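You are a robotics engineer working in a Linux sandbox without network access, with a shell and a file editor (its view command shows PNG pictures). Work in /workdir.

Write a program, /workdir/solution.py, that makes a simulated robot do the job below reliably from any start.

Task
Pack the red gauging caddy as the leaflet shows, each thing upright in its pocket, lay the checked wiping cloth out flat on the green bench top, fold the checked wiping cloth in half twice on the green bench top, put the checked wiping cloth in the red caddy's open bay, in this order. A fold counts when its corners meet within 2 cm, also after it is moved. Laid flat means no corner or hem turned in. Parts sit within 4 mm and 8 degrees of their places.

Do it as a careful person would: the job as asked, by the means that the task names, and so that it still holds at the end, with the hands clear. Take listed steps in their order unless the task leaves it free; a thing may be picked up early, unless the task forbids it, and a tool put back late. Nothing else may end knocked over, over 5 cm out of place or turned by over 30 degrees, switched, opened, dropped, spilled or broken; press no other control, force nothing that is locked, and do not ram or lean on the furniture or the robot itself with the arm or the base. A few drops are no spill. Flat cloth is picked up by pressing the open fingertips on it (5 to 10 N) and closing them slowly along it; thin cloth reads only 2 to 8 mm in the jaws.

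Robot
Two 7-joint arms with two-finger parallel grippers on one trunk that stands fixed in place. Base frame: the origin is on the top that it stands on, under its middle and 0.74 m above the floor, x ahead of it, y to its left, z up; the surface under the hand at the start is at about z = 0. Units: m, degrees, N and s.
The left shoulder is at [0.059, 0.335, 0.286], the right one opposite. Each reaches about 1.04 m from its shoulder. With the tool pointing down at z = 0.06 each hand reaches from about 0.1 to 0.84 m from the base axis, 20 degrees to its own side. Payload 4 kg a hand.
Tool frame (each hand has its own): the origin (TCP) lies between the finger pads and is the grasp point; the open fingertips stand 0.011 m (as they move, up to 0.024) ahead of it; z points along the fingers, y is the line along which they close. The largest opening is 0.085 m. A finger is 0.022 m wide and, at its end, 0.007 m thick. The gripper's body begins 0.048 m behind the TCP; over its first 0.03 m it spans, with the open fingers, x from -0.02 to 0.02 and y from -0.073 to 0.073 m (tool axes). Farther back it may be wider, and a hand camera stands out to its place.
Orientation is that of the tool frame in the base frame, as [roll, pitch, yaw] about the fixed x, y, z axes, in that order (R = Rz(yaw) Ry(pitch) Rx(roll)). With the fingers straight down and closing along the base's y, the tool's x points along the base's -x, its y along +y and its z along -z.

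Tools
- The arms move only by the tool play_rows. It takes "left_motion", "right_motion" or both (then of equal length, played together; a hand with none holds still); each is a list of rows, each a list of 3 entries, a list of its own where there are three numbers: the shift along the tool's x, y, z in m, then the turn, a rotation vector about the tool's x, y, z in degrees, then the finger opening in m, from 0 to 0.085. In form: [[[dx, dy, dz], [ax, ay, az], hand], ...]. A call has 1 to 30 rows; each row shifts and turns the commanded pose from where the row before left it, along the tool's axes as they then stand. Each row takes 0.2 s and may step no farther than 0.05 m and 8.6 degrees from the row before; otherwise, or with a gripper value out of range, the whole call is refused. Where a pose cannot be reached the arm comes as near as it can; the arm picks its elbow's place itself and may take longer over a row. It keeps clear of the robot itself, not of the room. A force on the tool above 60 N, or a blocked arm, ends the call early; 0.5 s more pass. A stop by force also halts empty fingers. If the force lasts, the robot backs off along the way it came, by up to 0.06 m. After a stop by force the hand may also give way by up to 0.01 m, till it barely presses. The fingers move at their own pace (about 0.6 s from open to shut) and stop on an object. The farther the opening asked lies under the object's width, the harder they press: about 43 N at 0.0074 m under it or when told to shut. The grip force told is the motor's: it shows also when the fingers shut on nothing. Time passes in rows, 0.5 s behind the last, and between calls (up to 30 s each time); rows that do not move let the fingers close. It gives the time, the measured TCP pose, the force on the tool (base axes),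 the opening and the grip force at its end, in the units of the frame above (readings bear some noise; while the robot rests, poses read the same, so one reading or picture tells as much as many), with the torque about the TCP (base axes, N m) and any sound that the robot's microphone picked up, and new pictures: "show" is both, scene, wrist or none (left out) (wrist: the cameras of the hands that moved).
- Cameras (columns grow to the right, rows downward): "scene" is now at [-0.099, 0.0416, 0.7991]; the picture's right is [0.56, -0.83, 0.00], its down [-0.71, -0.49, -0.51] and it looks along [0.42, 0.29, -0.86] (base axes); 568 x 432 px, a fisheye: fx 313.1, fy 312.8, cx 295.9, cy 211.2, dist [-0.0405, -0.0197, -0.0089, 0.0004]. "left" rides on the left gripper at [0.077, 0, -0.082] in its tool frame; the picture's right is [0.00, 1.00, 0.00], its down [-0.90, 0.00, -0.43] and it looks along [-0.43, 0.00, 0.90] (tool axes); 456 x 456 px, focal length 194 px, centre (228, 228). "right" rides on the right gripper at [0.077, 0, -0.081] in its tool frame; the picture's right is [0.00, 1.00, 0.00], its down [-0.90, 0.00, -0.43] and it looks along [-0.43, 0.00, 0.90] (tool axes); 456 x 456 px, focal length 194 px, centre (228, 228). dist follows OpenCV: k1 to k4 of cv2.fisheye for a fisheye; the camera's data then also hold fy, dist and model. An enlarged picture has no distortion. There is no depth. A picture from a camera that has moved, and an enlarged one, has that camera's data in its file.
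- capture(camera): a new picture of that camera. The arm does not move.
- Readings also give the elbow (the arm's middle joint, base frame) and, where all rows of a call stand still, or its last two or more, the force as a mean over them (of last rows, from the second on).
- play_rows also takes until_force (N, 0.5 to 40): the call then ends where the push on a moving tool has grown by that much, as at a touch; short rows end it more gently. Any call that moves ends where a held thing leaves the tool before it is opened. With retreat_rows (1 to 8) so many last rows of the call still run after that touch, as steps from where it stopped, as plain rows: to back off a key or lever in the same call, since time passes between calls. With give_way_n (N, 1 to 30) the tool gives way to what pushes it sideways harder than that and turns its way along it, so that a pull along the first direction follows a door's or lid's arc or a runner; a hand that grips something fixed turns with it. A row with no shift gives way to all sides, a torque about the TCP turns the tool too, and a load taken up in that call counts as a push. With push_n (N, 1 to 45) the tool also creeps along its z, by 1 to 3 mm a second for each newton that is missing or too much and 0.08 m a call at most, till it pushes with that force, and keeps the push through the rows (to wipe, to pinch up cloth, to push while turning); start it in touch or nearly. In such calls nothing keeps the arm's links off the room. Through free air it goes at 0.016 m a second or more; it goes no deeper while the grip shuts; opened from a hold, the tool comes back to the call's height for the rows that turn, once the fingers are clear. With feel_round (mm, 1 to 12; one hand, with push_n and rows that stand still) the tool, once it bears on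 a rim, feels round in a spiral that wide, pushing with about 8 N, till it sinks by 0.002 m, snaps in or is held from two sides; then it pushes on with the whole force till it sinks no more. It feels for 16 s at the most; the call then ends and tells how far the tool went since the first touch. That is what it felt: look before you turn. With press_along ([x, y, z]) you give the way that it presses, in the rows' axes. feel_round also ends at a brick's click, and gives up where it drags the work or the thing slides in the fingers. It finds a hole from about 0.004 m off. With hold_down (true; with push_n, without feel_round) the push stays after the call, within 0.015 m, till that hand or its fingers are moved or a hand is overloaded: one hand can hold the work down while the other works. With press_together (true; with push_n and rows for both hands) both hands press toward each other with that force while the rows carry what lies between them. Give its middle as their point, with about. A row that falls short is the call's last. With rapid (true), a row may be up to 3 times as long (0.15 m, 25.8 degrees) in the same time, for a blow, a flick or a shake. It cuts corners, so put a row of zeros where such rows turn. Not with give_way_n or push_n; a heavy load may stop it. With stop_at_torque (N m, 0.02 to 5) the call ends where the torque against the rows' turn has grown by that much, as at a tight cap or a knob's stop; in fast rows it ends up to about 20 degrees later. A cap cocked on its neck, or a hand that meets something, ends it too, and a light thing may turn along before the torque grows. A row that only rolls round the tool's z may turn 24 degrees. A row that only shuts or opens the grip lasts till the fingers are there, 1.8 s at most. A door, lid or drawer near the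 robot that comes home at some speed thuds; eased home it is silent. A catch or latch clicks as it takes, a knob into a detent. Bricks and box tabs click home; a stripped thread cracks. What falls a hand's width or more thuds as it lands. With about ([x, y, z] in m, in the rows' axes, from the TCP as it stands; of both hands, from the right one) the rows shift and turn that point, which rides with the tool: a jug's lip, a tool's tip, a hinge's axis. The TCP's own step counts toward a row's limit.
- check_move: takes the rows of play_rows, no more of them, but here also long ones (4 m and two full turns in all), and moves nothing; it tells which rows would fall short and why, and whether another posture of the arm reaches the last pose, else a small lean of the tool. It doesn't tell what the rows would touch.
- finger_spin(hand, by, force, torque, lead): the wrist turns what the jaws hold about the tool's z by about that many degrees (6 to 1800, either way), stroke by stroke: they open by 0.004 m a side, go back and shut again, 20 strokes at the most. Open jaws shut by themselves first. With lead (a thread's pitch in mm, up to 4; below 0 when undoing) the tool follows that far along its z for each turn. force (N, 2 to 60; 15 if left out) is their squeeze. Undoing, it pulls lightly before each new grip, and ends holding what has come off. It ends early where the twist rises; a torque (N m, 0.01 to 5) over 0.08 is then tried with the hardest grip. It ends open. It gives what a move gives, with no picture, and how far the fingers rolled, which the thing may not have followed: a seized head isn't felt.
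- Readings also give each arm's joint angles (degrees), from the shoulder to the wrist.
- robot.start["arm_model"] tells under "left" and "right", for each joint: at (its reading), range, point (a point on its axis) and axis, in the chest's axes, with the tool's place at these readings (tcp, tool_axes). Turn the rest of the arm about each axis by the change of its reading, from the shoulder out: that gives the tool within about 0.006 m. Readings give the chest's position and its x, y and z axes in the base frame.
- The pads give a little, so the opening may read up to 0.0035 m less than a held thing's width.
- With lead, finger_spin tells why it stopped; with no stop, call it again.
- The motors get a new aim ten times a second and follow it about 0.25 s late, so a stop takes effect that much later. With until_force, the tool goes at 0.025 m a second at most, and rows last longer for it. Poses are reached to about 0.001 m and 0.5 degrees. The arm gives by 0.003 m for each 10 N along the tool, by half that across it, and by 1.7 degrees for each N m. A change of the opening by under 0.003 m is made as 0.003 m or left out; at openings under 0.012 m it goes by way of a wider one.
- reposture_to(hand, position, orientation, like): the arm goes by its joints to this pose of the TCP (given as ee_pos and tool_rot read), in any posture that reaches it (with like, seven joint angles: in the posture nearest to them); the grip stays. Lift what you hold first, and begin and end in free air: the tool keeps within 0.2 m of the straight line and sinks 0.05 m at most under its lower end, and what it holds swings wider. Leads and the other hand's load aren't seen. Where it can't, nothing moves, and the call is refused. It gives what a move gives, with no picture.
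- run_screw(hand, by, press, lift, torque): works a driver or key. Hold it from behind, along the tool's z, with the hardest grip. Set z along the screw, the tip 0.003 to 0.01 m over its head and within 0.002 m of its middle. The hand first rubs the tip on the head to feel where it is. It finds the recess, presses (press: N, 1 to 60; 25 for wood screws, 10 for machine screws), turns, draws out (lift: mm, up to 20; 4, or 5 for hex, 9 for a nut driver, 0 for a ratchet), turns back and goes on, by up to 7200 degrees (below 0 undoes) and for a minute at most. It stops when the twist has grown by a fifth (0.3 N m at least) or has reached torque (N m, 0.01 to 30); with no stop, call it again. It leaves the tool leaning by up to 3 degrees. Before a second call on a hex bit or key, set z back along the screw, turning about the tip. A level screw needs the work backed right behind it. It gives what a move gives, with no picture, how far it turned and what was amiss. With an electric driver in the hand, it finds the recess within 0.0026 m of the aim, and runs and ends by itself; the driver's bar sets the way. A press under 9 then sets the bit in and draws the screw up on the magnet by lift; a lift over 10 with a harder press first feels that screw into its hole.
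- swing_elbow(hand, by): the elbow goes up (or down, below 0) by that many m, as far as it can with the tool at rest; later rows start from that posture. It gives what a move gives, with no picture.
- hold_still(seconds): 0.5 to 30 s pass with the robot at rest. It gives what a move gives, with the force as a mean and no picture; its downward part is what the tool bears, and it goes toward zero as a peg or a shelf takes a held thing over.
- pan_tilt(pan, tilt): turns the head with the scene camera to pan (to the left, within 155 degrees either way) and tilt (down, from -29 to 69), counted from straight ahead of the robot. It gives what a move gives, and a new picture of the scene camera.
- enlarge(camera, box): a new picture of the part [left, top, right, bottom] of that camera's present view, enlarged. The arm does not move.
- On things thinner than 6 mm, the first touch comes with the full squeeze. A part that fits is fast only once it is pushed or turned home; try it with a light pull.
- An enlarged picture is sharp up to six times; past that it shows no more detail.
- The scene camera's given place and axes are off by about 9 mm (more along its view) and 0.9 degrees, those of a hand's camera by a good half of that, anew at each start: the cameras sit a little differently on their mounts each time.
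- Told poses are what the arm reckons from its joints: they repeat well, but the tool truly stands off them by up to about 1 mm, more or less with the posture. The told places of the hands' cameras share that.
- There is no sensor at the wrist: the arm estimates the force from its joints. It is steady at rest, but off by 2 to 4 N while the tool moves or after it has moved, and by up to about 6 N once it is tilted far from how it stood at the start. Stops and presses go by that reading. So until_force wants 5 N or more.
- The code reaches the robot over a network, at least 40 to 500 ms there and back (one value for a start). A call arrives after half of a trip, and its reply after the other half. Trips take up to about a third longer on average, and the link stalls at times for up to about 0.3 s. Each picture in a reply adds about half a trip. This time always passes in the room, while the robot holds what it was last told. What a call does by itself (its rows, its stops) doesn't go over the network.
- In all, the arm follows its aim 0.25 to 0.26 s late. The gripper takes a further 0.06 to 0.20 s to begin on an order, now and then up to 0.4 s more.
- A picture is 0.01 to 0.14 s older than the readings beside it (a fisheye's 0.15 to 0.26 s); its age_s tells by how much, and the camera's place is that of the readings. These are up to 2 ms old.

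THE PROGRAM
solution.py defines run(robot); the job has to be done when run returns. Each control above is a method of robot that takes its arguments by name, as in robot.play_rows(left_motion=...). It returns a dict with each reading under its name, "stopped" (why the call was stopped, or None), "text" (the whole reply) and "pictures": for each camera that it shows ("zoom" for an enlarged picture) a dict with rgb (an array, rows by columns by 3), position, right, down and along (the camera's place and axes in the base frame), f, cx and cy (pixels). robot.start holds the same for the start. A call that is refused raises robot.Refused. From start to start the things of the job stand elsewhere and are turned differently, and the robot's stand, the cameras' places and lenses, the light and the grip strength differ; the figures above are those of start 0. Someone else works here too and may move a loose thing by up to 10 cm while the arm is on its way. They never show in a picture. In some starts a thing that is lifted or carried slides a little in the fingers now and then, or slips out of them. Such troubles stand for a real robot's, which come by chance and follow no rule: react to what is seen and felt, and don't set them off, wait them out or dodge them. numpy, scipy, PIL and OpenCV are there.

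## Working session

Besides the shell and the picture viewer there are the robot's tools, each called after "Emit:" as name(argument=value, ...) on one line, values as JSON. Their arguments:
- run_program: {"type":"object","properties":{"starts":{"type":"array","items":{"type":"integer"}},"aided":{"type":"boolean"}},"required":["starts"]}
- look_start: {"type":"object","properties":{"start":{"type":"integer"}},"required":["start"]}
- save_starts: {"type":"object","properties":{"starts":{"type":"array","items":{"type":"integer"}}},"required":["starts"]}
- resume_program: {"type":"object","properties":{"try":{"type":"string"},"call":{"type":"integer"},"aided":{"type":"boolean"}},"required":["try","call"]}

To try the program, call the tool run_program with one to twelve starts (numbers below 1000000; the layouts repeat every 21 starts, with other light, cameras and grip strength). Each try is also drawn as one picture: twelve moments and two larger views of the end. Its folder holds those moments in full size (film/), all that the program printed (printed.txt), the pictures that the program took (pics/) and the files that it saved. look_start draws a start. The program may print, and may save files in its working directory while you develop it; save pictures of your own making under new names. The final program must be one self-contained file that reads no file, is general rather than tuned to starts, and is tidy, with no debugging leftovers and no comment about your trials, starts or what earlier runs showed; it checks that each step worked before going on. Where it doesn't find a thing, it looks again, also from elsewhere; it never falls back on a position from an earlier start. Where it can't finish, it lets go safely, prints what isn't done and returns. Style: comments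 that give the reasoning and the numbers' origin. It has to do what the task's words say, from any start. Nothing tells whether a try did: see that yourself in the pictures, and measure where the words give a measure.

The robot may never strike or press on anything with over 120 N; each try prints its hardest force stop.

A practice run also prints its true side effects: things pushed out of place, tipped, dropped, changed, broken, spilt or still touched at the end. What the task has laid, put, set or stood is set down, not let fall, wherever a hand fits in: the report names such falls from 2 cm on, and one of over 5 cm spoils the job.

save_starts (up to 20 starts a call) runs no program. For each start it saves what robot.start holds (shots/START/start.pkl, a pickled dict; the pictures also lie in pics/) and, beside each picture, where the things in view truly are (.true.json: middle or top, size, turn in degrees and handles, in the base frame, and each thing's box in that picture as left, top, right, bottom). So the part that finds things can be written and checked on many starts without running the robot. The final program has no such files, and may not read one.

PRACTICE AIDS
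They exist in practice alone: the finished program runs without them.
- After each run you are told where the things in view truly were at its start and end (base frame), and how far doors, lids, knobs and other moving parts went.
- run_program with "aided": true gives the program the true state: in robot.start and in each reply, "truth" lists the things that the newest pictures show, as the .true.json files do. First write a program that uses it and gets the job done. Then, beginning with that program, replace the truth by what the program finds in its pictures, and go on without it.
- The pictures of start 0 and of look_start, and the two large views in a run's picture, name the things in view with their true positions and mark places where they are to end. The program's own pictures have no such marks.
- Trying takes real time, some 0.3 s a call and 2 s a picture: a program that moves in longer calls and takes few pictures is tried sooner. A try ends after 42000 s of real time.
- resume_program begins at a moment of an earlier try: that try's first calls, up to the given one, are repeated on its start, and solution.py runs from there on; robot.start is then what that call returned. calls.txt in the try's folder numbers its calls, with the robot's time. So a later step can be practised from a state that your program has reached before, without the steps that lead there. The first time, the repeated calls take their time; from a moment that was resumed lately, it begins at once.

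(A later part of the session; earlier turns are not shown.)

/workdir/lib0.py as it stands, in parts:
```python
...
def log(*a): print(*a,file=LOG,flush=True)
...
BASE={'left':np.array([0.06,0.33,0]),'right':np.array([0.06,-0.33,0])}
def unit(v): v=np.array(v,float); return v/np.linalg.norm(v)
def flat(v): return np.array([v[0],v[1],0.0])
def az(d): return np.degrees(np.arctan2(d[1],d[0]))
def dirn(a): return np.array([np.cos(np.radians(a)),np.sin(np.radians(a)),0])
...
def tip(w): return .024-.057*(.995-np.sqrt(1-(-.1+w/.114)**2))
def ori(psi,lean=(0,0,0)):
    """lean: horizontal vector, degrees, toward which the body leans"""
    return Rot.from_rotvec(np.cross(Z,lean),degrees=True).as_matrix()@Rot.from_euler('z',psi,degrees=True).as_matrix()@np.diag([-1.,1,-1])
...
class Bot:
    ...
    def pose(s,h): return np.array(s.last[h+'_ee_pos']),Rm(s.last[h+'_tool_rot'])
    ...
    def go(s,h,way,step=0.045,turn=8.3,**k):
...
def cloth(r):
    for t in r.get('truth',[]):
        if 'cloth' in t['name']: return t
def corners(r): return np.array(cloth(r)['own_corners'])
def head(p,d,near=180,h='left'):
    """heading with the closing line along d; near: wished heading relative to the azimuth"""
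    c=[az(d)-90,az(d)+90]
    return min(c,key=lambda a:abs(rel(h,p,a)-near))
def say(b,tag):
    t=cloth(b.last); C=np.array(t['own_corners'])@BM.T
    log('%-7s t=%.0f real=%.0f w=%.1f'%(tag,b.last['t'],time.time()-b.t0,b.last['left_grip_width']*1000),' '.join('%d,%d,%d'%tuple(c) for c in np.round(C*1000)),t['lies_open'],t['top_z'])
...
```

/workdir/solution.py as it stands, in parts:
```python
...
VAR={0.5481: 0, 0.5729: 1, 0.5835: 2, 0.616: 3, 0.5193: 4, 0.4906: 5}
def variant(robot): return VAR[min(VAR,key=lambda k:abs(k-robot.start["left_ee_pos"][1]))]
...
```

View /tmp/a.png

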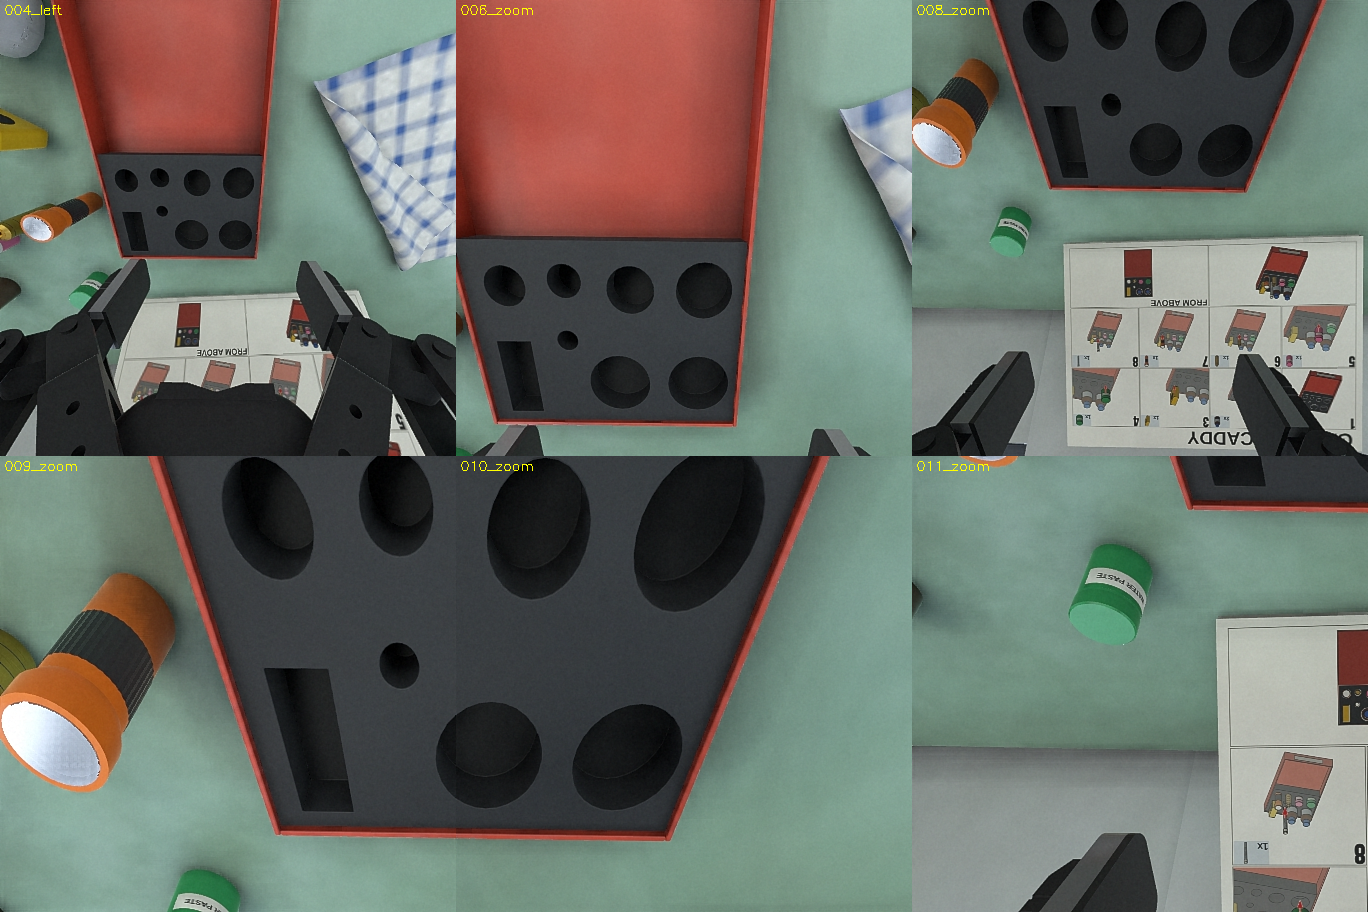

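View /tmp/b.png

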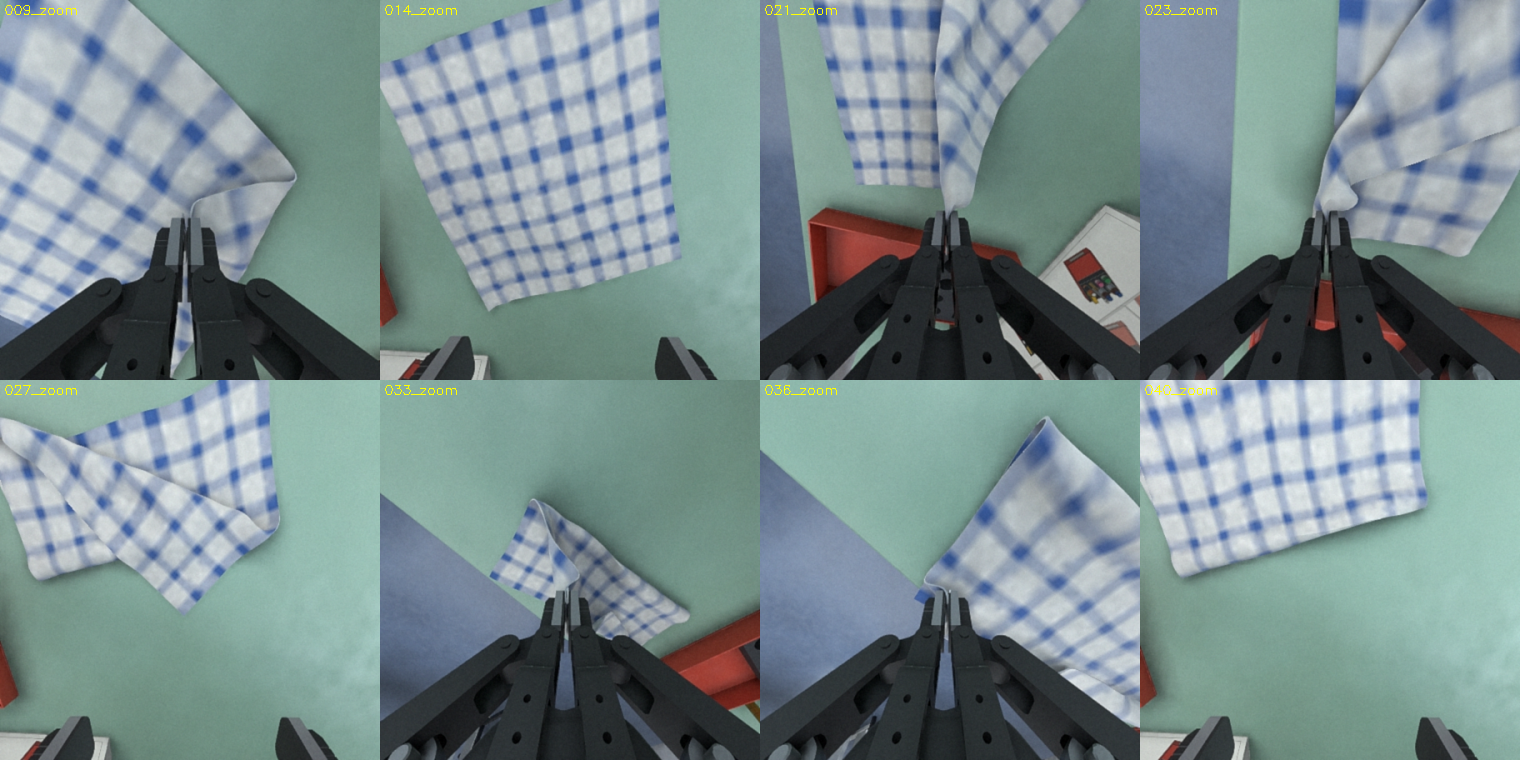

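```bash
cd /workdir && grep -n "turn\|rotvec" e2.py | head; for s in 0 2 7 8 11 15; do echo == $s; head -9 runs/008_start$s/log.txt | cut -c1-110; done | grep -A9 -B2 -i "turn\|spin" | head -40; nproc; python3 - <<'E'
import json,glob,numpy as np
BM=np.array([[1,1,0],[-1,1,0],[0,0,2**.5]])/2**.5
for s in [0,1,2,24]+list(range(4,18))+[39,19,20]:
    T=json.load(open(f'shots/{s}/pics/000_scene.true.json'))['things']
    c=[t for t in T if 'cloth' in t['name']][0]; l=[t for t in T if t['name']=='leaflet'][0]
    C=np.array(c['own_corners'])@BM.T; m=(C[1]+C[3])/2; h=(C[3]-C[1])/2; n=np.array([-h[1],h[0],0])
    a=np.radians(l['yaw']); e=np.array([np.cos(a),np.sin(a),0]); f=np.array([-e[1],e[0],0])
    P=[(np.array(l['centre'])+i*e*.21+j*f*.0965)@BM.T for i in(-1,1) for j in(-1,1)]
    P=sorted(P,key=lambda p:-p[1])[:2]; P=sorted(P,key=lambda p:-p[0])
    print(s,'m',(m[:2]*1000).round(),'th %.0f'%(np.degrees(np.arctan2(h[1],h[0]))+45),'A',((m-n)[:2]*1000).round(),'B',((m+n)[:2]*1000).round(),'leaf',(P[0][:2]*1000).round(),(P[1][:2]*1000).round())
E
```

```text
34:        R=ori(psi-170); b.go('left',[(q,R,0.07)],push_n=4); say(b,'turned'); shot(b,(0,0,456,456))
edge    t=7 real=39 w=70.8 877,338,-101 670,320,-101 858,175,2 967,109,3 0.48 0.022
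back    t=10 real=57 w=70.8 772,279,2 677,227,10 880,89,2 1010,103,1 0.66 0.026
turned  t=15 real=97 w=70.8 1021,31,1 995,158,5 744,93,6 709,-36,1 0.59 0.037
edge    t=18 real=119 w=70.8 964,71,1 996,223,5 739,265,6 659,143,1 0.69 0.023
back    t=21 real=139 w=71.3 990,-48,1 1002,70,4 736,94,16 673,-17,1 0.62 0.026
look    t=27 real=158 w=85.3 990,-48,1 1002,70,4 736,94,16 673,-17,1 0.62 0.026
== 7
start   t=0 real=0 w=85.1 822,102,2 632,158,14 875,-30,2 998,-77,1 0.7 0.026
  pinch w 0.030 n 6 st 0.009 touch 0.0026 end z 0.0265 F 6.0 -> 2.1 mm 
TRY (12, 12, 0, 0.03) lifted w 2.1 corner z 41 moved 11; c3 moved 5, 5 t 8.8 44
  pinch w 0.030 n 6 st 0.009 touch 0.0024 end z 0.0264 F 6.6 -> 1.6 mm 
TRY (12, 12, 90, 0.03) lifted w 1.6 corner z 26 moved 17; c3 moved 7, 6 t 19.9 100
2
0 m [823.  58.] th 15 A [ 714. -130.] B [932. 246.] leaf [ 662. -222.] [ 245. -171.]
1 m [803.  80.] th 24 A [ 723. -123.] B [882. 282.] leaf [ 677. -185.] [ 257. -192.]
2 m [783.  51.] th 23 A [ 700. -151.] B [866. 252.] leaf [ 638. -172.] [ 218. -165.]
24 m [773. 101.] th 13 A [658. -83.] B [888. 286.] leaf [ 672. -118.] [ 252. -118.]
4 m [789.  32.] th 22 A [ 703. -168.] B [875. 232.] leaf [ 698. -212.] [ 279. -183.]
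5 m [794.  75.] th 34 A [ 751. -139.] B [837. 288.] leaf [ 754. -181.] [ 334. -181.]
6 m [784.  96.] th 8 A [652. -76.] B [916. 269.] leaf [ 695. -167.] [ 275. -174.]
7 m [815.  41.] th 12 A [ 697. -142.] B [933. 223.] leaf [ 624. -146.] [ 206. -183.]
8 m [814.  41.] th 26 A [ 743. -165.] B [884. 247.] leaf [ 597. -185.] [ 178. -163.]
9 m [799.  24.] th 18 A [ 699. -169.] B [899. 218.] leaf [ 753. -185.] [ 334. -214.]
10 m [837.  72.] th 14 A [ 726. -116.] B [948. 260.] leaf [ 758. -153.] [ 339. -124.]
11 m [821.  42.] th 15 A [ 712. -146.] B [930. 230.] leaf [ 716. -178.] [ 296. -200.]
12 m [826.  93.] th 8 A [697. -81.] B [955. 268.] leaf [ 757. -128.] [ 337. -143.]
13 m [795.  58.] th 1 A [643. -98.] B [948. 213.] leaf [ 720. -134.] [ 307. -207.]
14 m [823.  82.] th 21 A [ 735. -117.] B [911. 281.] leaf [ 773. -141.] [ 356. -192.]
15 m [831.  49.] th 22 A [ 747. -152.] B [914. 250.] leaf [ 650. -207.] [ 230. -185.]
16 m [799.  94.] th 8 A [670. -81.] B [929. 269.] leaf [ 727. -129.] [ 316. -217.]
17 m [808.  81.] th 23 A [ 728. -122.] B [888. 283.] leaf [ 693. -183.] [ 274. -154.]
39 m [823.  37.] th 14 A [ 712. -151.] B [934. 224.] leaf [ 658. -112.] [ 239. -127.]
19 m [812.  76.] th 29 A [ 752. -134.] B [872. 285.] leaf [ 774. -113.] [ 355. -128.]
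20 m [785.  40.] th 14 A [ 672. -146.] B [898. 226.] leaf [ 683. -174.] [ 265. -211.]
```

```bash
cd /workdir
cat > lib1.py <<'E'
import json
L=0.312
def uv(u,v,z=0.0): return U*u+V*v+Z*z
def rotz(v,a): return Rot.from_euler('z',a,degrees=True).apply(v)
def wrap(a): return (a+180)%360-180
def mm(x): return ','.join('%d'%round(k*1000) for k in x)
def watch(b):
    p=uv(0.33,-0.10,0.26)
    b.go('right',[(p,ori(az(p-BASE['right'])-28),0.085)]); b.cam=b.r.capture(camera='right')['pictures']['right']
def spy(b,p,r=45):
    c=b.cam; d=p-np.array(c['position']); z=d@c['along']; x=c['cx']+c['f']*(d@c['right'])/z; y=c['cy']+c['f']*(d@c['down'])/z
    x=np.clip(x,r,456-r); y=np.clip(y,r,456-r)
    b.r.enlarge(camera='right',box=[int(x-r),int(y-r),int(x+r),int(y+r)])
def square(C,use=(0,1,2,3)):
    """centre and heading of the best square; corner k lies at heading th+45+90k"""
    P=np.array([flat(C[k]) for k in use]); Q=np.array([dirn(45+90*k)*L/2**.5 for k in use])
    p,q=P-P.mean(0),Q-Q.mean(0); th=np.degrees(np.arctan2(np.cross(q,p)[:,2].sum(),(q*p).sum()))
    return P.mean(0)-rotz(Q.mean(0),th),th
def sq(m,th): return np.array([m+dirn(th+45+90*k)*L/2**.5 for k in range(4)])
def touch(b,p,R,w,z0=0.03):
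    p=flat(p)
    b.go('left',[(p+Z*(z0+0.03),R,w),(p+Z*(tip(w)+0.008),R,w)])
    b.go('left',[(p+Z*(tip(w)-0.006),R,w)],until_force=5.0)
    return b.pose('left')[0][2]-tip(w)
def slide(b,p,d,q,turn,w=0.085):
    psi=head(p,d,180-turn/2); touch(b,p,ori(psi),w); z=b.pose('left')[0][2]
    b.go('left',[(flat(q)+Z*z,ori(psi+turn),w)],step=0.008,turn=3)
    b.go('left',[(flat(q)+Z*0.07,ori(psi+turn),w)])
def grab(b,p,n,w,turn=0,force=6):
    psi=head(p,n,180-turn/2); R=ori(psi); z=touch(b,p,R,w)
    ws=list(np.arange(w-0.009,0.011,-0.009))+[0]
    r=b.last=b.r.play_rows(left_motion=[[[0,0,0],[0,0,0],w]]*2+[[[0,0,0],[0,0,0],float(x)] for x in ws],push_n=force); b.g['left']=0
    log('  grab w %.0f touch %.1f -> %.1f mm'%(w*1000,z*1000,r['left_grip_width']*1000),r['stopped'] or '')
    return psi,r['left_grip_width']
def swing(b,p,q,h,psi,turn,lean=np.zeros(3),zend=0.008,n=10,step=0.02,first=1):
    way=[]
    for i in range(first,n+1):
        a=np.pi*i/n; s=(1-np.cos(a))/2; R=ori(psi+turn*i/n,lean*i/n)
        way.append((flat(p+(q-p)*s)+Z*(h*np.sin(a)**0.8+zend*s+0.002*(1-s))-R[:,2]*0.024,R,None))
    b.go('left',way,step=step)
def release(b,kind,out):
    p,R=b.pose('left')
    way={0:[(p,R,0.04),(p+Z*0.05,R,0.04)],
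         1:[(p,R,0.022),(p,R,0.022),(p+out*0.05+Z*0.01,R,0.022),(p+out*0.06+Z*0.05,R,0.022)],
         2:[(p,R,0.03),(p,R,0.03),(p+out*0.06,R,0.03),(p+out*0.06+Z*0.05,R,0.03)],
         3:[(p,R,0.07),(p,R,0.07),(p+Z*0.05,R,0.07)]}[kind]
    b.go('left',way,step=0.015)
def hems(C,k,T):
    """hem directions of flap corner k: mirror images of the flat ones"""
    d=unit(flat(T[k]-C[k])); es=[unit(T[(k+j)%4]-T[k]) for j in(1,-1)]
    es.sort(key=lambda e:abs(e@d)); return [e-2*(e@d)*d for e in es],es,d
def open_flap(b,k,kind,hf,over_):
    for a,c2,w in[(12,14,32),(12,12,30),(14,16,36),(10,16,32)]:
        C=corners(b.last); T=sq(*square(C,(1,3))); (e,n),(e1,n1),d=hems(C,k,T)
        p=flat(C[k])+e*a/1000+n*c2/1000; turn=wrap(az(e1)-az(e))
        psi,g=grab(b,p,n,w/1000,turn); C1=corners(b.last)
        b.go('left',[(p+Z*0.07+d*0.012,ori(psi),0)],step=0.02); C2=corners(b.last)
        mv=max(np.linalg.norm(C2[j]-C1[j]) for j in(1,3)); ok=C2[k,2]>0.02 and mv<0.008 and g<0.003
        log('TRY',k,(a,c2,w),'z %.0f mv %.0f turn %.0f'%(C2[k,2]*1000,mv*1000,turn),ok)
        if ok:
            q=T[k]+e1*a/1000+n1*(c2+w/2)/1000+d*over_
            swing(b,p,q,hf*np.linalg.norm(q-p)/2,psi,turn,-n1*30*(kind==1),0.012 if kind==1 else 0.007,first=3); say(b,'end'); spy(b,q)
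            release(b,kind,-n1); say(b,'let go'); spy(b,q)
            log('FLAP',k,'kind',kind,'err',mm((corners(b.last)[k]-T[k])@BM.T)); return
        b.go('left',[(p+Z*0.03,None,0),(p+Z*0.03,None,0.04),(p+Z*0.06,None,0.04)],step=0.02)
def tidy(b):
    for i in range(4):
        C=corners(b.last); m,th=square(C); T=sq(m,th)
        short=[L/2**.5-np.linalg.norm(flat(C[k])-m) for k in range(4)]; bad=[short[k]+C[k,2] for k in range(4)]
        log('TIDY m',mm(m@BM.T),'th %.0f'%(th-45),'short',mm(short),'z',mm(C[:,2]))
        k=int(np.argmax(bad))
        if bad[k]<0.010 and cloth(b.last)['lies_open']>0.96: return
        o=unit(T[k]-m); p=flat(C[k])-o*0.012
        if i%2==0:
            R=ori(head(p,o,180)); b.go('left',[(p-o*0.03+Z*0.07,R,0),(p-o*0.03+Z*0.029,R,0),(p+o*0.004+Z*0.029,R,0)],step=0.02); b.go('left',[(p+o*0.004+Z*0.018,R,0)],until_force=5.0)
            b.go('left',[(p+o*0.004+Z*0.07,R,0)]); say(b,'pressed%d'%k)
        else:
            p=flat(C[k])-o*0.02; R=ori(head(p,o,180)); z=touch(b,p,R,0)
            b.go('left',[(p+o*(0.015+max(short[k],0))+Z*(z+0.024),R,0)],step=0.008); b.go('left',[(b.pose('left')[0]+Z*0.05,R,0)]); say(b,'pulled%d'%k)
        spy(b,flat(C[k]))
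def offs(b,tag,pairs,d):
    C=corners(b.last); c=np.cross(Z,d)
    log(tag,' '.join('%d-%d:%s'%(i,j,mm([(C[i]-C[j])@d,(C[i]-C[j])@c,C[i,2]])) for i,j in pairs),cloth(b.last)['lies_open'],cloth(b.last)['top_z'])
def fold1(b,kind,a1,h1,a2,h2):
    C=corners(b.last); d=unit(flat(C[0]+C[1]-C[2]-C[3])); e=unit(flat(C[3]+C[0]-C[2]-C[1])); z=0.012 if kind==1 else 0.008
    p=flat(C[2])+e*0.013+d*0.014; psi,g=grab(b,p,d,0.034)
    q=flat(C[1])+e*0.013-d*a1; swing(b,p,q,h1,psi,0,d*30*(kind==1),z); say(b,'end'); release(b,kind,d); say(b,'let go'); offs(b,'F1a',[(2,1)],d); spy(b,uv(.75,.12),80)
    C=corners(b.last); e0=unit(flat(C[2]-C[3])); n=np.cross(Z,e0)*np.sign(np.cross(Z,e0)@d); turn=wrap(az(-e)-az(e0))
    p=flat(C[3])+e0*0.013+n*0.014; psi,g=grab(b,p,n,0.034,turn)
    q=flat(C[0])-e*0.013-d*a2; swing(b,p,q,h2,psi,turn,d*30*(kind==1),z); say(b,'end'); release(b,kind,d); say(b,'let go'); offs(b,'F1b',[(2,1),(3,0)],d); spy(b,uv(.75,.12),80)
def fold2(b,kind,a,ins,w,h,aim):
    """far edge (0,3) onto the near one (1,2)"""
    C=corners(b.last); d=unit(flat(C[1]+C[2]-C[0]-C[3])); e=np.cross(Z,d)
    c=flat(C[0]+C[3])/2; p=c+e*a+d*ins; psi,g=grab(b,p,d,w)
    q=flat(C[1]+C[2])/2+e*a-d*aim; swing(b,p,q,h,psi,0,d*30*(kind==1),0.016 if kind==1 else 0.011); say(b,'end'); spy(b,uv(.72,.15),70)
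    release(b,kind,d); say(b,'let go'); offs(b,'F2',[(2,1),(3,1),(0,1)],d); spy(b,uv(.72,.15),70)
    return d,e
def stow(b,d,e,ins,w):
    C=corners(b.last); n=unit(e-d); p=flat(C.mean(0))+n*ins
    psi,g=grab(b,p,n,w); bay=uv(0.455,0.146)
    b.go('left',[(p+n*0.04+Z*0.12,None,0),(p+n*0.10+Z*0.22,None,0),(p+n*0.10+Z*0.30,None,0)],step=0.02); say(b,'lifted'); spy(b,p+n*0.1+Z*0.15,90)
    o=unit(U+V); psi=head(bay,o,180); R=ori(psi)
    b.go('left',[(bay-o*0.085+Z*0.30,R,0),(bay-o*0.085+Z*0.23,R,0)],step=0.02); say(b,'over'); b.r.capture(camera='right')
    def at(s,z):
        t=bay+o*s; r=flat(t-BASE['left']); R=ori(psi,unit(r)*np.degrees(np.arcsin(np.clip((0.26-np.linalg.norm(r))/0.31,0,1)))*min(1,(0.23-z)/0.1))
        return (t+Z*z-R[:,2]*0.024,R,0)
    b.go('left',[at(-0.07,0.17),at(-0.02,0.12),at(0.03,0.07),at(0.07,0.035),at(0.082,0.018)],step=0.015); say(b,'down')
    release(b,0,o); say(b,'let go'); offs(b,'BAY',[(2,1),(3,1),(0,1)],o)
    b.go('left',[(uv(0.55,0.146,0.22),ori(225),0.085)]); b.r.capture(camera='left')
E
cat > e4.py <<'E'
def run(robot):
    b=Bot(robot); v=variant(robot); say(b,'start'); watch(b)
    C=corners(b.last); m,th=square(C,(1,3))
    slide(b,m,flat(C[3]-C[1]),uv(0.775,0.095),45-th); say(b,'slid')
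    kind=v%4
    open_flap(b,2,kind,[1.0,0.7][v//4%2],0.015); open_flap(b,0,kind,[1.0,0.7][v//4%2],0.015)
    tidy(b)
    kind=[0,1,2,0,0,1,3,0][v]
    fold1(b,kind,[0.045,0.045,0.045,0.06,0.045,0.06,0.045,0.03][v],[0.05,0.1][v//4%2],0.031,[0.05,0.1][v%2])
    d,e=fold2(b,kind,[0.02,0.05,0.08,0.05][v%4],0.018,0.045,[0.06,0.10][v//4%2],0.04)
    stow(b,d,e,[0.025,0.035][v%2],[0.05,0.07][v%2])
E
cat > mk.py <<'E'
# mk.py exp.py start...  -> solution.py = lib0 + lib1 + VAR table + exp
import sys,pickle
tab={}
for i,s in enumerate(sys.argv[2:]):
    d=pickle.load(open(f'shots/{s}/start.pkl','rb')); tab[d['left_ee_pos'][1]]=i
open('solution.py','w').write(open('lib0.py').read()+open('lib1.py').read()+'\nVAR=%r\ndef variant(robot): return VAR[min(VAR,key=lambda k:abs(k-robot.start["left_ee_pos"][1]))]\n'%tab+open(sys.argv[1]).read())
print(len(tab))
E
python3 mk.py e4.py 0 1 2 7 8 9 10 11 && python3 -c "
import ast;ast.parse(open('solution.py').read())"
```

```text
8
```

Emit:
run_program(starts=[0,1,2,7,8,9,10,11], aided=true)

```text
start 0: the program ran to its end; ended at 139 s after 70 calls; force stops 0; side effects: none; picture: runs/010_start0/film.png
truly, at the start (base frame, m): dip bottle middle [0.298, 0.128, 0.048], turned -137.0 degrees; dip bottle middle [0.243, 0.079, 0.048], turned -117.0 degrees; dip tape middle [0.052, 0.214, 0.032], turned -108.0 degrees; water paste tub middle [0.218, -0.088, 0.026], turned 87.0 degrees; fuel paste tub middle [0.141, 0.153, 0.029], turned -145.0 degrees; dip weight middle [0.173, 0.233, 0.044], turned -79.0 degrees; safety torch middle [0.194, 0.035, 0.048], turned 150.0 degrees; cased thermometer middle [0.117, -0.018, 0.072], turned -135.0 degrees; checked wiping cloth middle [0.543, 0.629, 0.004], its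 own corners [[0.499, 0.669, 0.002], [0.331, 0.567, 0.014], [0.634, 0.62, 0.002], [0.751, 0.679, 0.001]], 69% lying open; green bench top top [0.403, 0.304, 0.0], turned -135.0 degrees; red caddy's open bay top [0.218, 0.425, 0.004], turned -135.0 degrees; leaflet middle [0.519, 0.106, 0.133], turned -142.0 degrees; gauging caddy middle [0.269, 0.375, 0.019], turned -135.0 degrees
truly, at the end (base frame, m): dip bottle middle [0.298, 0.128, 0.048], turned -137.0 degrees; dip bottle middle [0.243, 0.079, 0.048], turned -117.0 degrees; dip tape middle [0.052, 0.214, 0.032], turned -108.0 degrees; water paste tub middle [0.218, -0.088, 0.026], turned 87.0 degrees; fuel paste tub middle [0.141, 0.153, 0.029], turned -145.0 degrees; dip weight middle [0.173, 0.233, 0.044], turned -79.0 degrees; safety torch middle [0.194, 0.035, 0.048], turned 150.0 degrees; cased thermometer middle [0.117, -0.018, 0.072], turned -135.0 degrees; checked wiping cloth middle [0.225, 0.416, 0.025], its own corners [[0.241, 0.526, 0.044], [0.194, 0.354, 0.008], [0.186, 0.366, 0.005], [0.225, 0.528, 0.005]], 24% lying open; green bench top top [0.403, 0.304, 0.0], turned -135.0 degrees; red caddy's open bay top [0.218, 0.425, 0.004], turned -135.0 degrees; gauging caddy middle [0.269, 0.375, 0.019], turned -135.0 degrees; leaflet middle [0.519, 0.106, 0.133], turned -142.0 degrees

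start 1: the program ran to its end; ended at 133 s after 56 calls; force stops 0; side effects: none; picture: runs/010_start1/film.png
truly, at the start (base frame, m): dip bottle middle [0.311, 0.118, 0.048], turned -59.0 degrees; dip bottle middle [0.179, -0.044, 0.048], turned -111.0 degrees; dip tape middle [0.153, 0.183, 0.032], turned 154.0 degrees; water paste tub middle [0.243, 0.081, 0.026], turned 42.0 degrees; fuel paste tub middle [0.04, 0.237, 0.029], turned -153.0 degrees; dip weight middle [0.225, 0.148, 0.044], turned -175.0 degrees; safety torch middle [0.179, 0.099, 0.048], turned 155.0 degrees; cased thermometer middle [0.117, -0.018, 0.072], turned -135.0 degrees; checked wiping cloth middle [0.512, 0.63, 0.004], its own corners [[0.464, 0.663, 0.002], [0.312, 0.537, 0.014], [0.604, 0.635, 0.002], [0.711, 0.711, 0.001]], 69% lying open; green bench top top [0.403, 0.304, 0.0], turned -135.0 degrees; red caddy's open bay top [0.218, 0.425, 0.004], turned -135.0 degrees; leaflet middle [0.533, 0.13, 0.133], turned -134.0 degrees; gauging caddy middle [0.269, 0.375, 0.019], turned -135.0 degrees
truly, at the end (base frame, m): dip bottle middle [0.311, 0.118, 0.048], turned -59.0 degrees; dip bottle middle [0.179, -0.044, 0.048], turned -111.0 degrees; dip tape middle [0.153, 0.183, 0.032], turned 154.0 degrees; water paste tub middle [0.243, 0.081, 0.026], turned 42.0 degrees; fuel paste tub middle [0.04, 0.237, 0.029], turned -153.0 degrees; dip weight middle [0.225, 0.148, 0.044], turned -175.0 degrees; safety torch middle [0.179, 0.099, 0.048], turned 155.0 degrees; cased thermometer middle [0.117, -0.018, 0.072], turned -135.0 degrees; checked wiping cloth middle [0.226, 0.441, 0.021], its own corners [[0.257, 0.533, 0.05], [0.29, 0.397, 0.005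], [0.206, 0.54, 0.005], [0.224, 0.541, 0.012]], 22% lying open; green bench top top [0.403, 0.304, 0.0], turned -135.0 degrees; red caddy's open bay top [0.218, 0.425, 0.004], turned -135.0 degrees; gauging caddy middle [0.269, 0.375, 0.019], turned -135.0 degrees; leaflet middle [0.533, 0.13, 0.133], turned -134.0 degrees

start 2: the program ran to its end; ended at 113 s after 52 calls; force stops 0; side effects: none; picture: runs/010_start2/film.png
truly, at the start (base frame, m): dip bottle middle [0.305, 0.135, 0.048], turned -130.0 degrees; dip bottle middle [0.101, 0.233, 0.048], turned -79.0 degrees; dip tape middle [0.121, 0.073, 0.032], turned 85.0 degrees; water paste tub middle [0.2, 0.139, 0.026], turned 61.0 degrees; fuel paste tub middle [0.194, 0.004, 0.029], turned -86.0 degrees; dip weight middle [0.23, 0.082, 0.044], turned 33.0 degrees; safety torch middle [0.261, -0.026, 0.048], turned 18.0 degrees; cased thermometer middle [0.117, -0.018, 0.072], turned -135.0 degrees; checked wiping cloth middle [0.519, 0.596, 0.004], its own corners [[0.47, 0.629, 0.002], [0.317, 0.506, 0.014], [0.61, 0.599, 0.002], [0.719, 0.673, 0.001]], 69% lying open; green bench top top [0.403, 0.304, 0.0], turned -135.0 degrees; red caddy's open bay top [0.218, 0.425, 0.004], turned -135.0 degrees; leaflet middle [0.489, 0.114, 0.133], turned -136.0 degrees; gauging caddy middle [0.269, 0.375, 0.019], turned -135.0 degrees
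truly, at the end (base frame, m): dip bottle middle [0.305, 0.135, 0.048], turned -130.0 degrees; dip bottle middle [0.101, 0.233, 0.048], turned -79.0 degrees; dip tape middle [0.121, 0.073, 0.032], turned 85.0 degrees; water paste tub middle [0.2, 0.139, 0.026], turned 61.0 degrees; fuel paste tub middle [0.194, 0.004, 0.029], turned -86.0 degrees; dip weight middle [0.23, 0.082, 0.044], turned 33.0 degrees; safety torch middle [0.261, -0.026, 0.048], turned 18.0 degrees; cased thermometer middle [0.117, -0.018, 0.072], turned -135.0 degrees; checked wiping cloth middle [0.224, 0.405, 0.023], its own corners [[0.234, 0.547, 0.009], [0.27, 0.364, 0.009], [0.266, 0.411, 0.006], [0.189, 0.509, 0.005]], 23% lying open; green bench top top [0.403, 0.304, 0.0], turned -135.0 degrees; red caddy's open bay top [0.218, 0.425, 0.004], turned -135.0 degrees; leaflet middle [0.489, 0.114, 0.133], turned -136.0 degrees; gauging caddy middle [0.269, 0.375, 0.019], turned -135.0 degrees

start 7: the program ran to its end; ended at 139 s after 61 calls; force stops 0; side effects: none; picture: runs/010_start7/film.png
truly, at the start (base frame, m): dip bottle middle [0.259, -0.035, 0.048], turned -109.0 degrees; dip bottle middle [0.255, 0.146, 0.048], turned -64.0 degrees; dip tape middle [0.148, 0.112, 0.032], turned 62.0 degrees; water paste tub middle [0.146, 0.254, 0.026], turned 67.0 degrees; fuel paste tub middle [0.168, -0.101, 0.029], turned 146.0 degrees; dip weight middle [0.194, 0.207, 0.044], turned -14.0 degrees; safety torch middle [0.089, 0.192, 0.048], turned 79.0 degrees; cased thermometer middle [0.117, -0.018, 0.072], turned -135.0 degrees; checked wiping cloth middle [0.55, 0.611, 0.004], its own corners [[0.509, 0.653, 0.002], [0.335, 0.559, 0.014], [0.64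, 0.598, 0.002], [0.76, 0.651, 0.001]], 70% lying open; green bench top top [0.403, 0.304, 0.0], turned -135.0 degrees; red caddy's open bay top [0.218, 0.425, 0.004], turned -135.0 degrees; leaflet middle [0.484, 0.115, 0.133], turned -130.0 degrees; gauging caddy middle [0.269, 0.375, 0.019], turned -135.0 degrees
truly, at the end (base frame, m): dip bottle middle [0.259, -0.035, 0.048], turned -109.0 degrees; dip bottle middle [0.255, 0.146, 0.048], turned -64.0 degrees; dip tape middle [0.148, 0.112, 0.032], turned 62.0 degrees; water paste tub middle [0.146, 0.254, 0.026], turned 67.0 degrees; fuel paste tub middle [0.168, -0.101, 0.029], turned 146.0 degrees; dip weight middle [0.194, 0.207, 0.044], turned -14.0 degrees; safety torch middle [0.089, 0.192, 0.048], turned 79.0 degrees; cased thermometer middle [0.117, -0.018, 0.072], turned -135.0 degrees; checked wiping cloth middle [0.208, 0.452, 0.021], its own corners [[0.231, 0.547, 0.005], [0.222, 0.491, 0.005], [0.229, 0.515, 0.01], [0.193, 0.519, 0.012]], 21% lying open; green bench top top [0.403, 0.304, 0.0], turned -135.0 degrees; red caddy's open bay top [0.218, 0.425, 0.004], turned -135.0 degrees; leaflet middle [0.484, 0.115, 0.133], turned -130.0 degrees; gauging caddy middle [0.269, 0.375, 0.019], turned -135.0 degrees

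start 8: the program ran to its end; ended at 149 s after 71 calls; force stops 0; side effects: none; picture: runs/010_start8/film.png
truly, at the start (base frame, m): dip bottle middle [0.221, -0.088, 0.048], turned 107.0 degrees; dip bottle middle [0.236, 0.177, 0.048], turned -45.0 degrees; dip tape middle [0.093, 0.098, 0.032], turned -76.0 degrees; water paste tub middle [0.053, 0.197, 0.026], turned 164.0 degrees; fuel paste tub middle [0.167, 0.083, 0.029], turned 156.0 degrees; dip weight middle [0.187, 0.143, 0.044], turned -135.0 degrees; safety torch middle [0.299, 0.118, 0.048], turned 141.0 degrees; cased thermometer middle [0.117, -0.018, 0.072], turned -135.0 degrees; checked wiping cloth middle [0.547, 0.611, 0.004], its own corners [[0.497, 0.641, 0.002], [0.351, 0.508, 0.014], [0.639, 0.62, 0.002], [0.742, 0.7, 0.001]], 70% lying open; green bench top top [0.403, 0.304, 0.0], turned -135.0 degrees; red caddy's open bay top [0.218, 0.425, 0.004], turned -135.0 degrees; leaflet middle [0.462, 0.079, 0.133], turned -138.0 degrees; gauging caddy middle [0.269, 0.375, 0.019], turned -135.0 degrees
truly, at the end (base frame, m): dip bottle middle [0.221, -0.088, 0.048], turned 107.0 degrees; dip bottle middle [0.236, 0.177, 0.048], turned -45.0 degrees; dip tape middle [0.093, 0.098, 0.032], turned -76.0 degrees; water paste tub middle [0.053, 0.197, 0.026], turned 164.0 degrees; fuel paste tub middle [0.167, 0.083, 0.029], turned 156.0 degrees; dip weight middle [0.187, 0.143, 0.044], turned -135.0 degrees; safety torch middle [0.299, 0.118, 0.048], turned 141.0 degrees; cased thermometer middle [0.117, -0.018, 0.072], turned -135.0 degrees; checked wiping cloth middle [0.208, 0.459, 0.023], its own corners [[0.318, 0.406, 0.005], [0.183, 0.418, 0.005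], [0.204, 0.453, 0.01], [0.142, 0.509, 0.053]], 21% lying open; green bench top top [0.403, 0.304, 0.0], turned -135.0 degrees; red caddy's open bay top [0.218, 0.425, 0.004], turned -135.0 degrees; leaflet middle [0.462, 0.079, 0.133], turned -138.0 degrees; gauging caddy middle [0.269, 0.375, 0.019], turned -135.0 degrees

start 9: the program ran to its end; ended at 122 s after 56 calls; force stops 0; side effects: none; picture: runs/010_start9/film.png
truly, at the start (base frame, m): dip bottle middle [0.007, 0.202, 0.048], turned -155.0 degrees; dip bottle middle [0.208, -0.056, 0.048], turned -107.0 degrees; dip tape middle [0.125, 0.231, 0.032], turned -72.0 degrees; water paste tub middle [0.319, 0.081, 0.026], turned 177.0 degrees; fuel paste tub middle [0.17, 0.057, 0.029], turned 134.0 degrees; dip weight middle [0.199, 0.149, 0.044], turned -12.0 degrees; safety torch middle [0.236, 0.208, 0.048], turned -141.0 degrees; cased thermometer middle [0.117, -0.018, 0.072], turned -135.0 degrees; checked wiping cloth middle [0.549, 0.588, 0.004], its own corners [[0.504, 0.626, 0.002], [0.34, 0.516, 0.014], [0.641, 0.584, 0.002], [0.755, 0.648, 0.001]], 69% lying open; green bench top top [0.403, 0.304, 0.0], turned -135.0 degrees; leaflet middle [0.598, 0.18, 0.133], turned -131.0 degrees; gauging caddy middle [0.269, 0.375, 0.019], turned -135.0 degrees
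truly, at the end (base frame, m): dip bottle middle [0.007, 0.202, 0.048], turned -155.0 degrees; dip bottle middle [0.208, -0.056, 0.048], turned -107.0 degrees; dip tape middle [0.125, 0.231, 0.032], turned -72.0 degrees; water paste tub middle [0.319, 0.081, 0.026], turned 177.0 degrees; fuel paste tub middle [0.17, 0.057, 0.029], turned 134.0 degrees; dip weight middle [0.199, 0.149, 0.044], turned -12.0 degrees; safety torch middle [0.236, 0.208, 0.048], turned -141.0 degrees; cased thermometer middle [0.117, -0.018, 0.072], turned -135.0 degrees; checked wiping cloth middle [0.226, 0.419, 0.025], its own corners [[0.21, 0.533, 0.007], [0.23, 0.394, 0.005], [0.212, 0.387, 0.005], [0.19, 0.476, 0.014]], 22% lying open; green bench top top [0.403, 0.304, 0.0], turned -135.0 degrees; red caddy's open bay top [0.218, 0.425, 0.004], turned -135.0 degrees; gauging caddy middle [0.269, 0.375, 0.019], turned -135.0 degrees; leaflet middle [0.598, 0.18, 0.133], turned -131.0 degrees

start 10: the program ran to its end; ended at 119 s after 52 calls; force stops 0; side effects: none; picture: runs/010_start10/film.png
truly, at the start (base frame, m): dip bottle middle [0.269, 0.095, 0.048], turned -19.0 degrees; dip bottle middle [0.373, 0.004, 0.048], turned 37.0 degrees; dip tape middle [0.277, -0.058, 0.032], turned -68.0 degrees; water paste tub middle [0.203, -0.002, 0.026], turned -106.0 degrees; fuel paste tub middle [-0.005, 0.275, 0.029], turned -99.0 degrees; dip weight middle [0.139, 0.119, 0.044], turned -71.0 degrees; safety torch middle [0.228, 0.157, 0.048], turned -1.0 degrees; cased thermometer middle [0.117, -0.018, 0.072], turned -135.0 degrees; checked wiping cloth middle [0.543, 0.649, 0.004], its own corners [[0.5, 0.689, 0.002], [0.33, 0.588, 0.014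], [0.634, 0.639, 0.002], [0.752, 0.697, 0.001]], 69% lying open; green bench top top [0.403, 0.304, 0.0], turned -135.0 degrees; red caddy's open bay top [0.218, 0.425, 0.004], turned -135.0 degrees; leaflet middle [0.549, 0.217, 0.133], turned -139.0 degrees; gauging caddy middle [0.269, 0.375, 0.019], turned -135.0 degrees
truly, at the end (base frame, m): dip bottle middle [0.269, 0.095, 0.048], turned -19.0 degrees; dip bottle middle [0.373, 0.004, 0.048], turned 37.0 degrees; dip tape middle [0.277, -0.058, 0.032], turned -68.0 degrees; water paste tub middle [0.203, -0.002, 0.026], turned -106.0 degrees; fuel paste tub middle [-0.005, 0.275, 0.029], turned -99.0 degrees; dip weight middle [0.139, 0.119, 0.044], turned -71.0 degrees; safety torch middle [0.228, 0.157, 0.048], turned -1.0 degrees; cased thermometer middle [0.117, -0.018, 0.072], turned -135.0 degrees; checked wiping cloth middle [0.213, 0.398, 0.025], its own corners [[0.217, 0.518, 0.005], [0.259, 0.412, 0.019], [0.198, 0.43, 0.007], [0.192, 0.492, 0.005]], 20% lying open; green bench top top [0.403, 0.304, 0.0], turned -135.0 degrees; red caddy's open bay top [0.218, 0.425, 0.004], turned -135.0 degrees; gauging caddy middle [0.269, 0.375, 0.019], turned -135.0 degrees; leaflet middle [0.549, 0.217, 0.133], turned -139.0 degrees

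start 11: the program ran to its end; ended at 187 s after 92 calls; force stops 0; side effects: none; picture: runs/010_start11/film.png
truly, at the start (base frame, m): dip bottle middle [0.293, 0.136, 0.048], turned 113.0 degrees; dip bottle middle [0.033, 0.1, 0.048], turned -54.0 degrees; dip tape middle [0.269, 0.01, 0.032], turned 86.0 degrees; water paste tub middle [0.119, 0.221, 0.026], turned -74.0 degrees; fuel paste tub middle [0.194, 0.11, 0.029], turned 120.0 degrees; dip weight middle [0.218, 0.171, 0.044], turned 165.0 degrees; safety torch middle [0.227, -0.073, 0.048], turned 21.0 degrees; cased thermometer middle [0.117, -0.018, 0.072], turned -135.0 degrees; checked wiping cloth middle [0.553, 0.616, 0.004], its own corners [[0.51, 0.656, 0.002], [0.341, 0.554, 0.014], [0.644, 0.607, 0.002], [0.761, 0.666, 0.001]], 69% lying open; green bench top top [0.403, 0.304, 0.0], turned -135.0 degrees; red caddy's open bay top [0.218, 0.425, 0.004], turned -135.0 degrees; leaflet middle [0.563, 0.16, 0.133], turned -132.0 degrees; gauging caddy middle [0.269, 0.375, 0.019], turned -135.0 degrees
truly, at the end (base frame, m): dip bottle middle [0.293, 0.136, 0.048], turned 113.0 degrees; dip bottle middle [0.033, 0.1, 0.048], turned -54.0 degrees; dip tape middle [0.269, 0.01, 0.032], turned 86.0 degrees; water paste tub middle [0.119, 0.221, 0.026], turned -74.0 degrees; fuel paste tub middle [0.194, 0.11, 0.029], turned 120.0 degrees; dip weight middle [0.218, 0.171, 0.044], turned 165.0 degrees; safety torch middle [0.227, -0.073, 0.048], turned 21.0 degrees; cased thermometer middle [0.117, -0.018, 0.072], turned -135.0 degrees; checked wiping cloth middle [0.205, 0.45, 0.024], its own corners [[0.24, 0.542, 0.046], [0.262, 0.414, 0.005], [0.241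, 0.52, 0.005], [0.221, 0.518, 0.067]], 21% lying open; green bench top top [0.403, 0.304, 0.0], turned -135.0 degrees; red caddy's open bay top [0.218, 0.425, 0.004], turned -135.0 degrees; gauging caddy middle [0.269, 0.375, 0.019], turned -135.0 degrees; leaflet middle [0.563, 0.16, 0.133], turned -132.0 degrees
```

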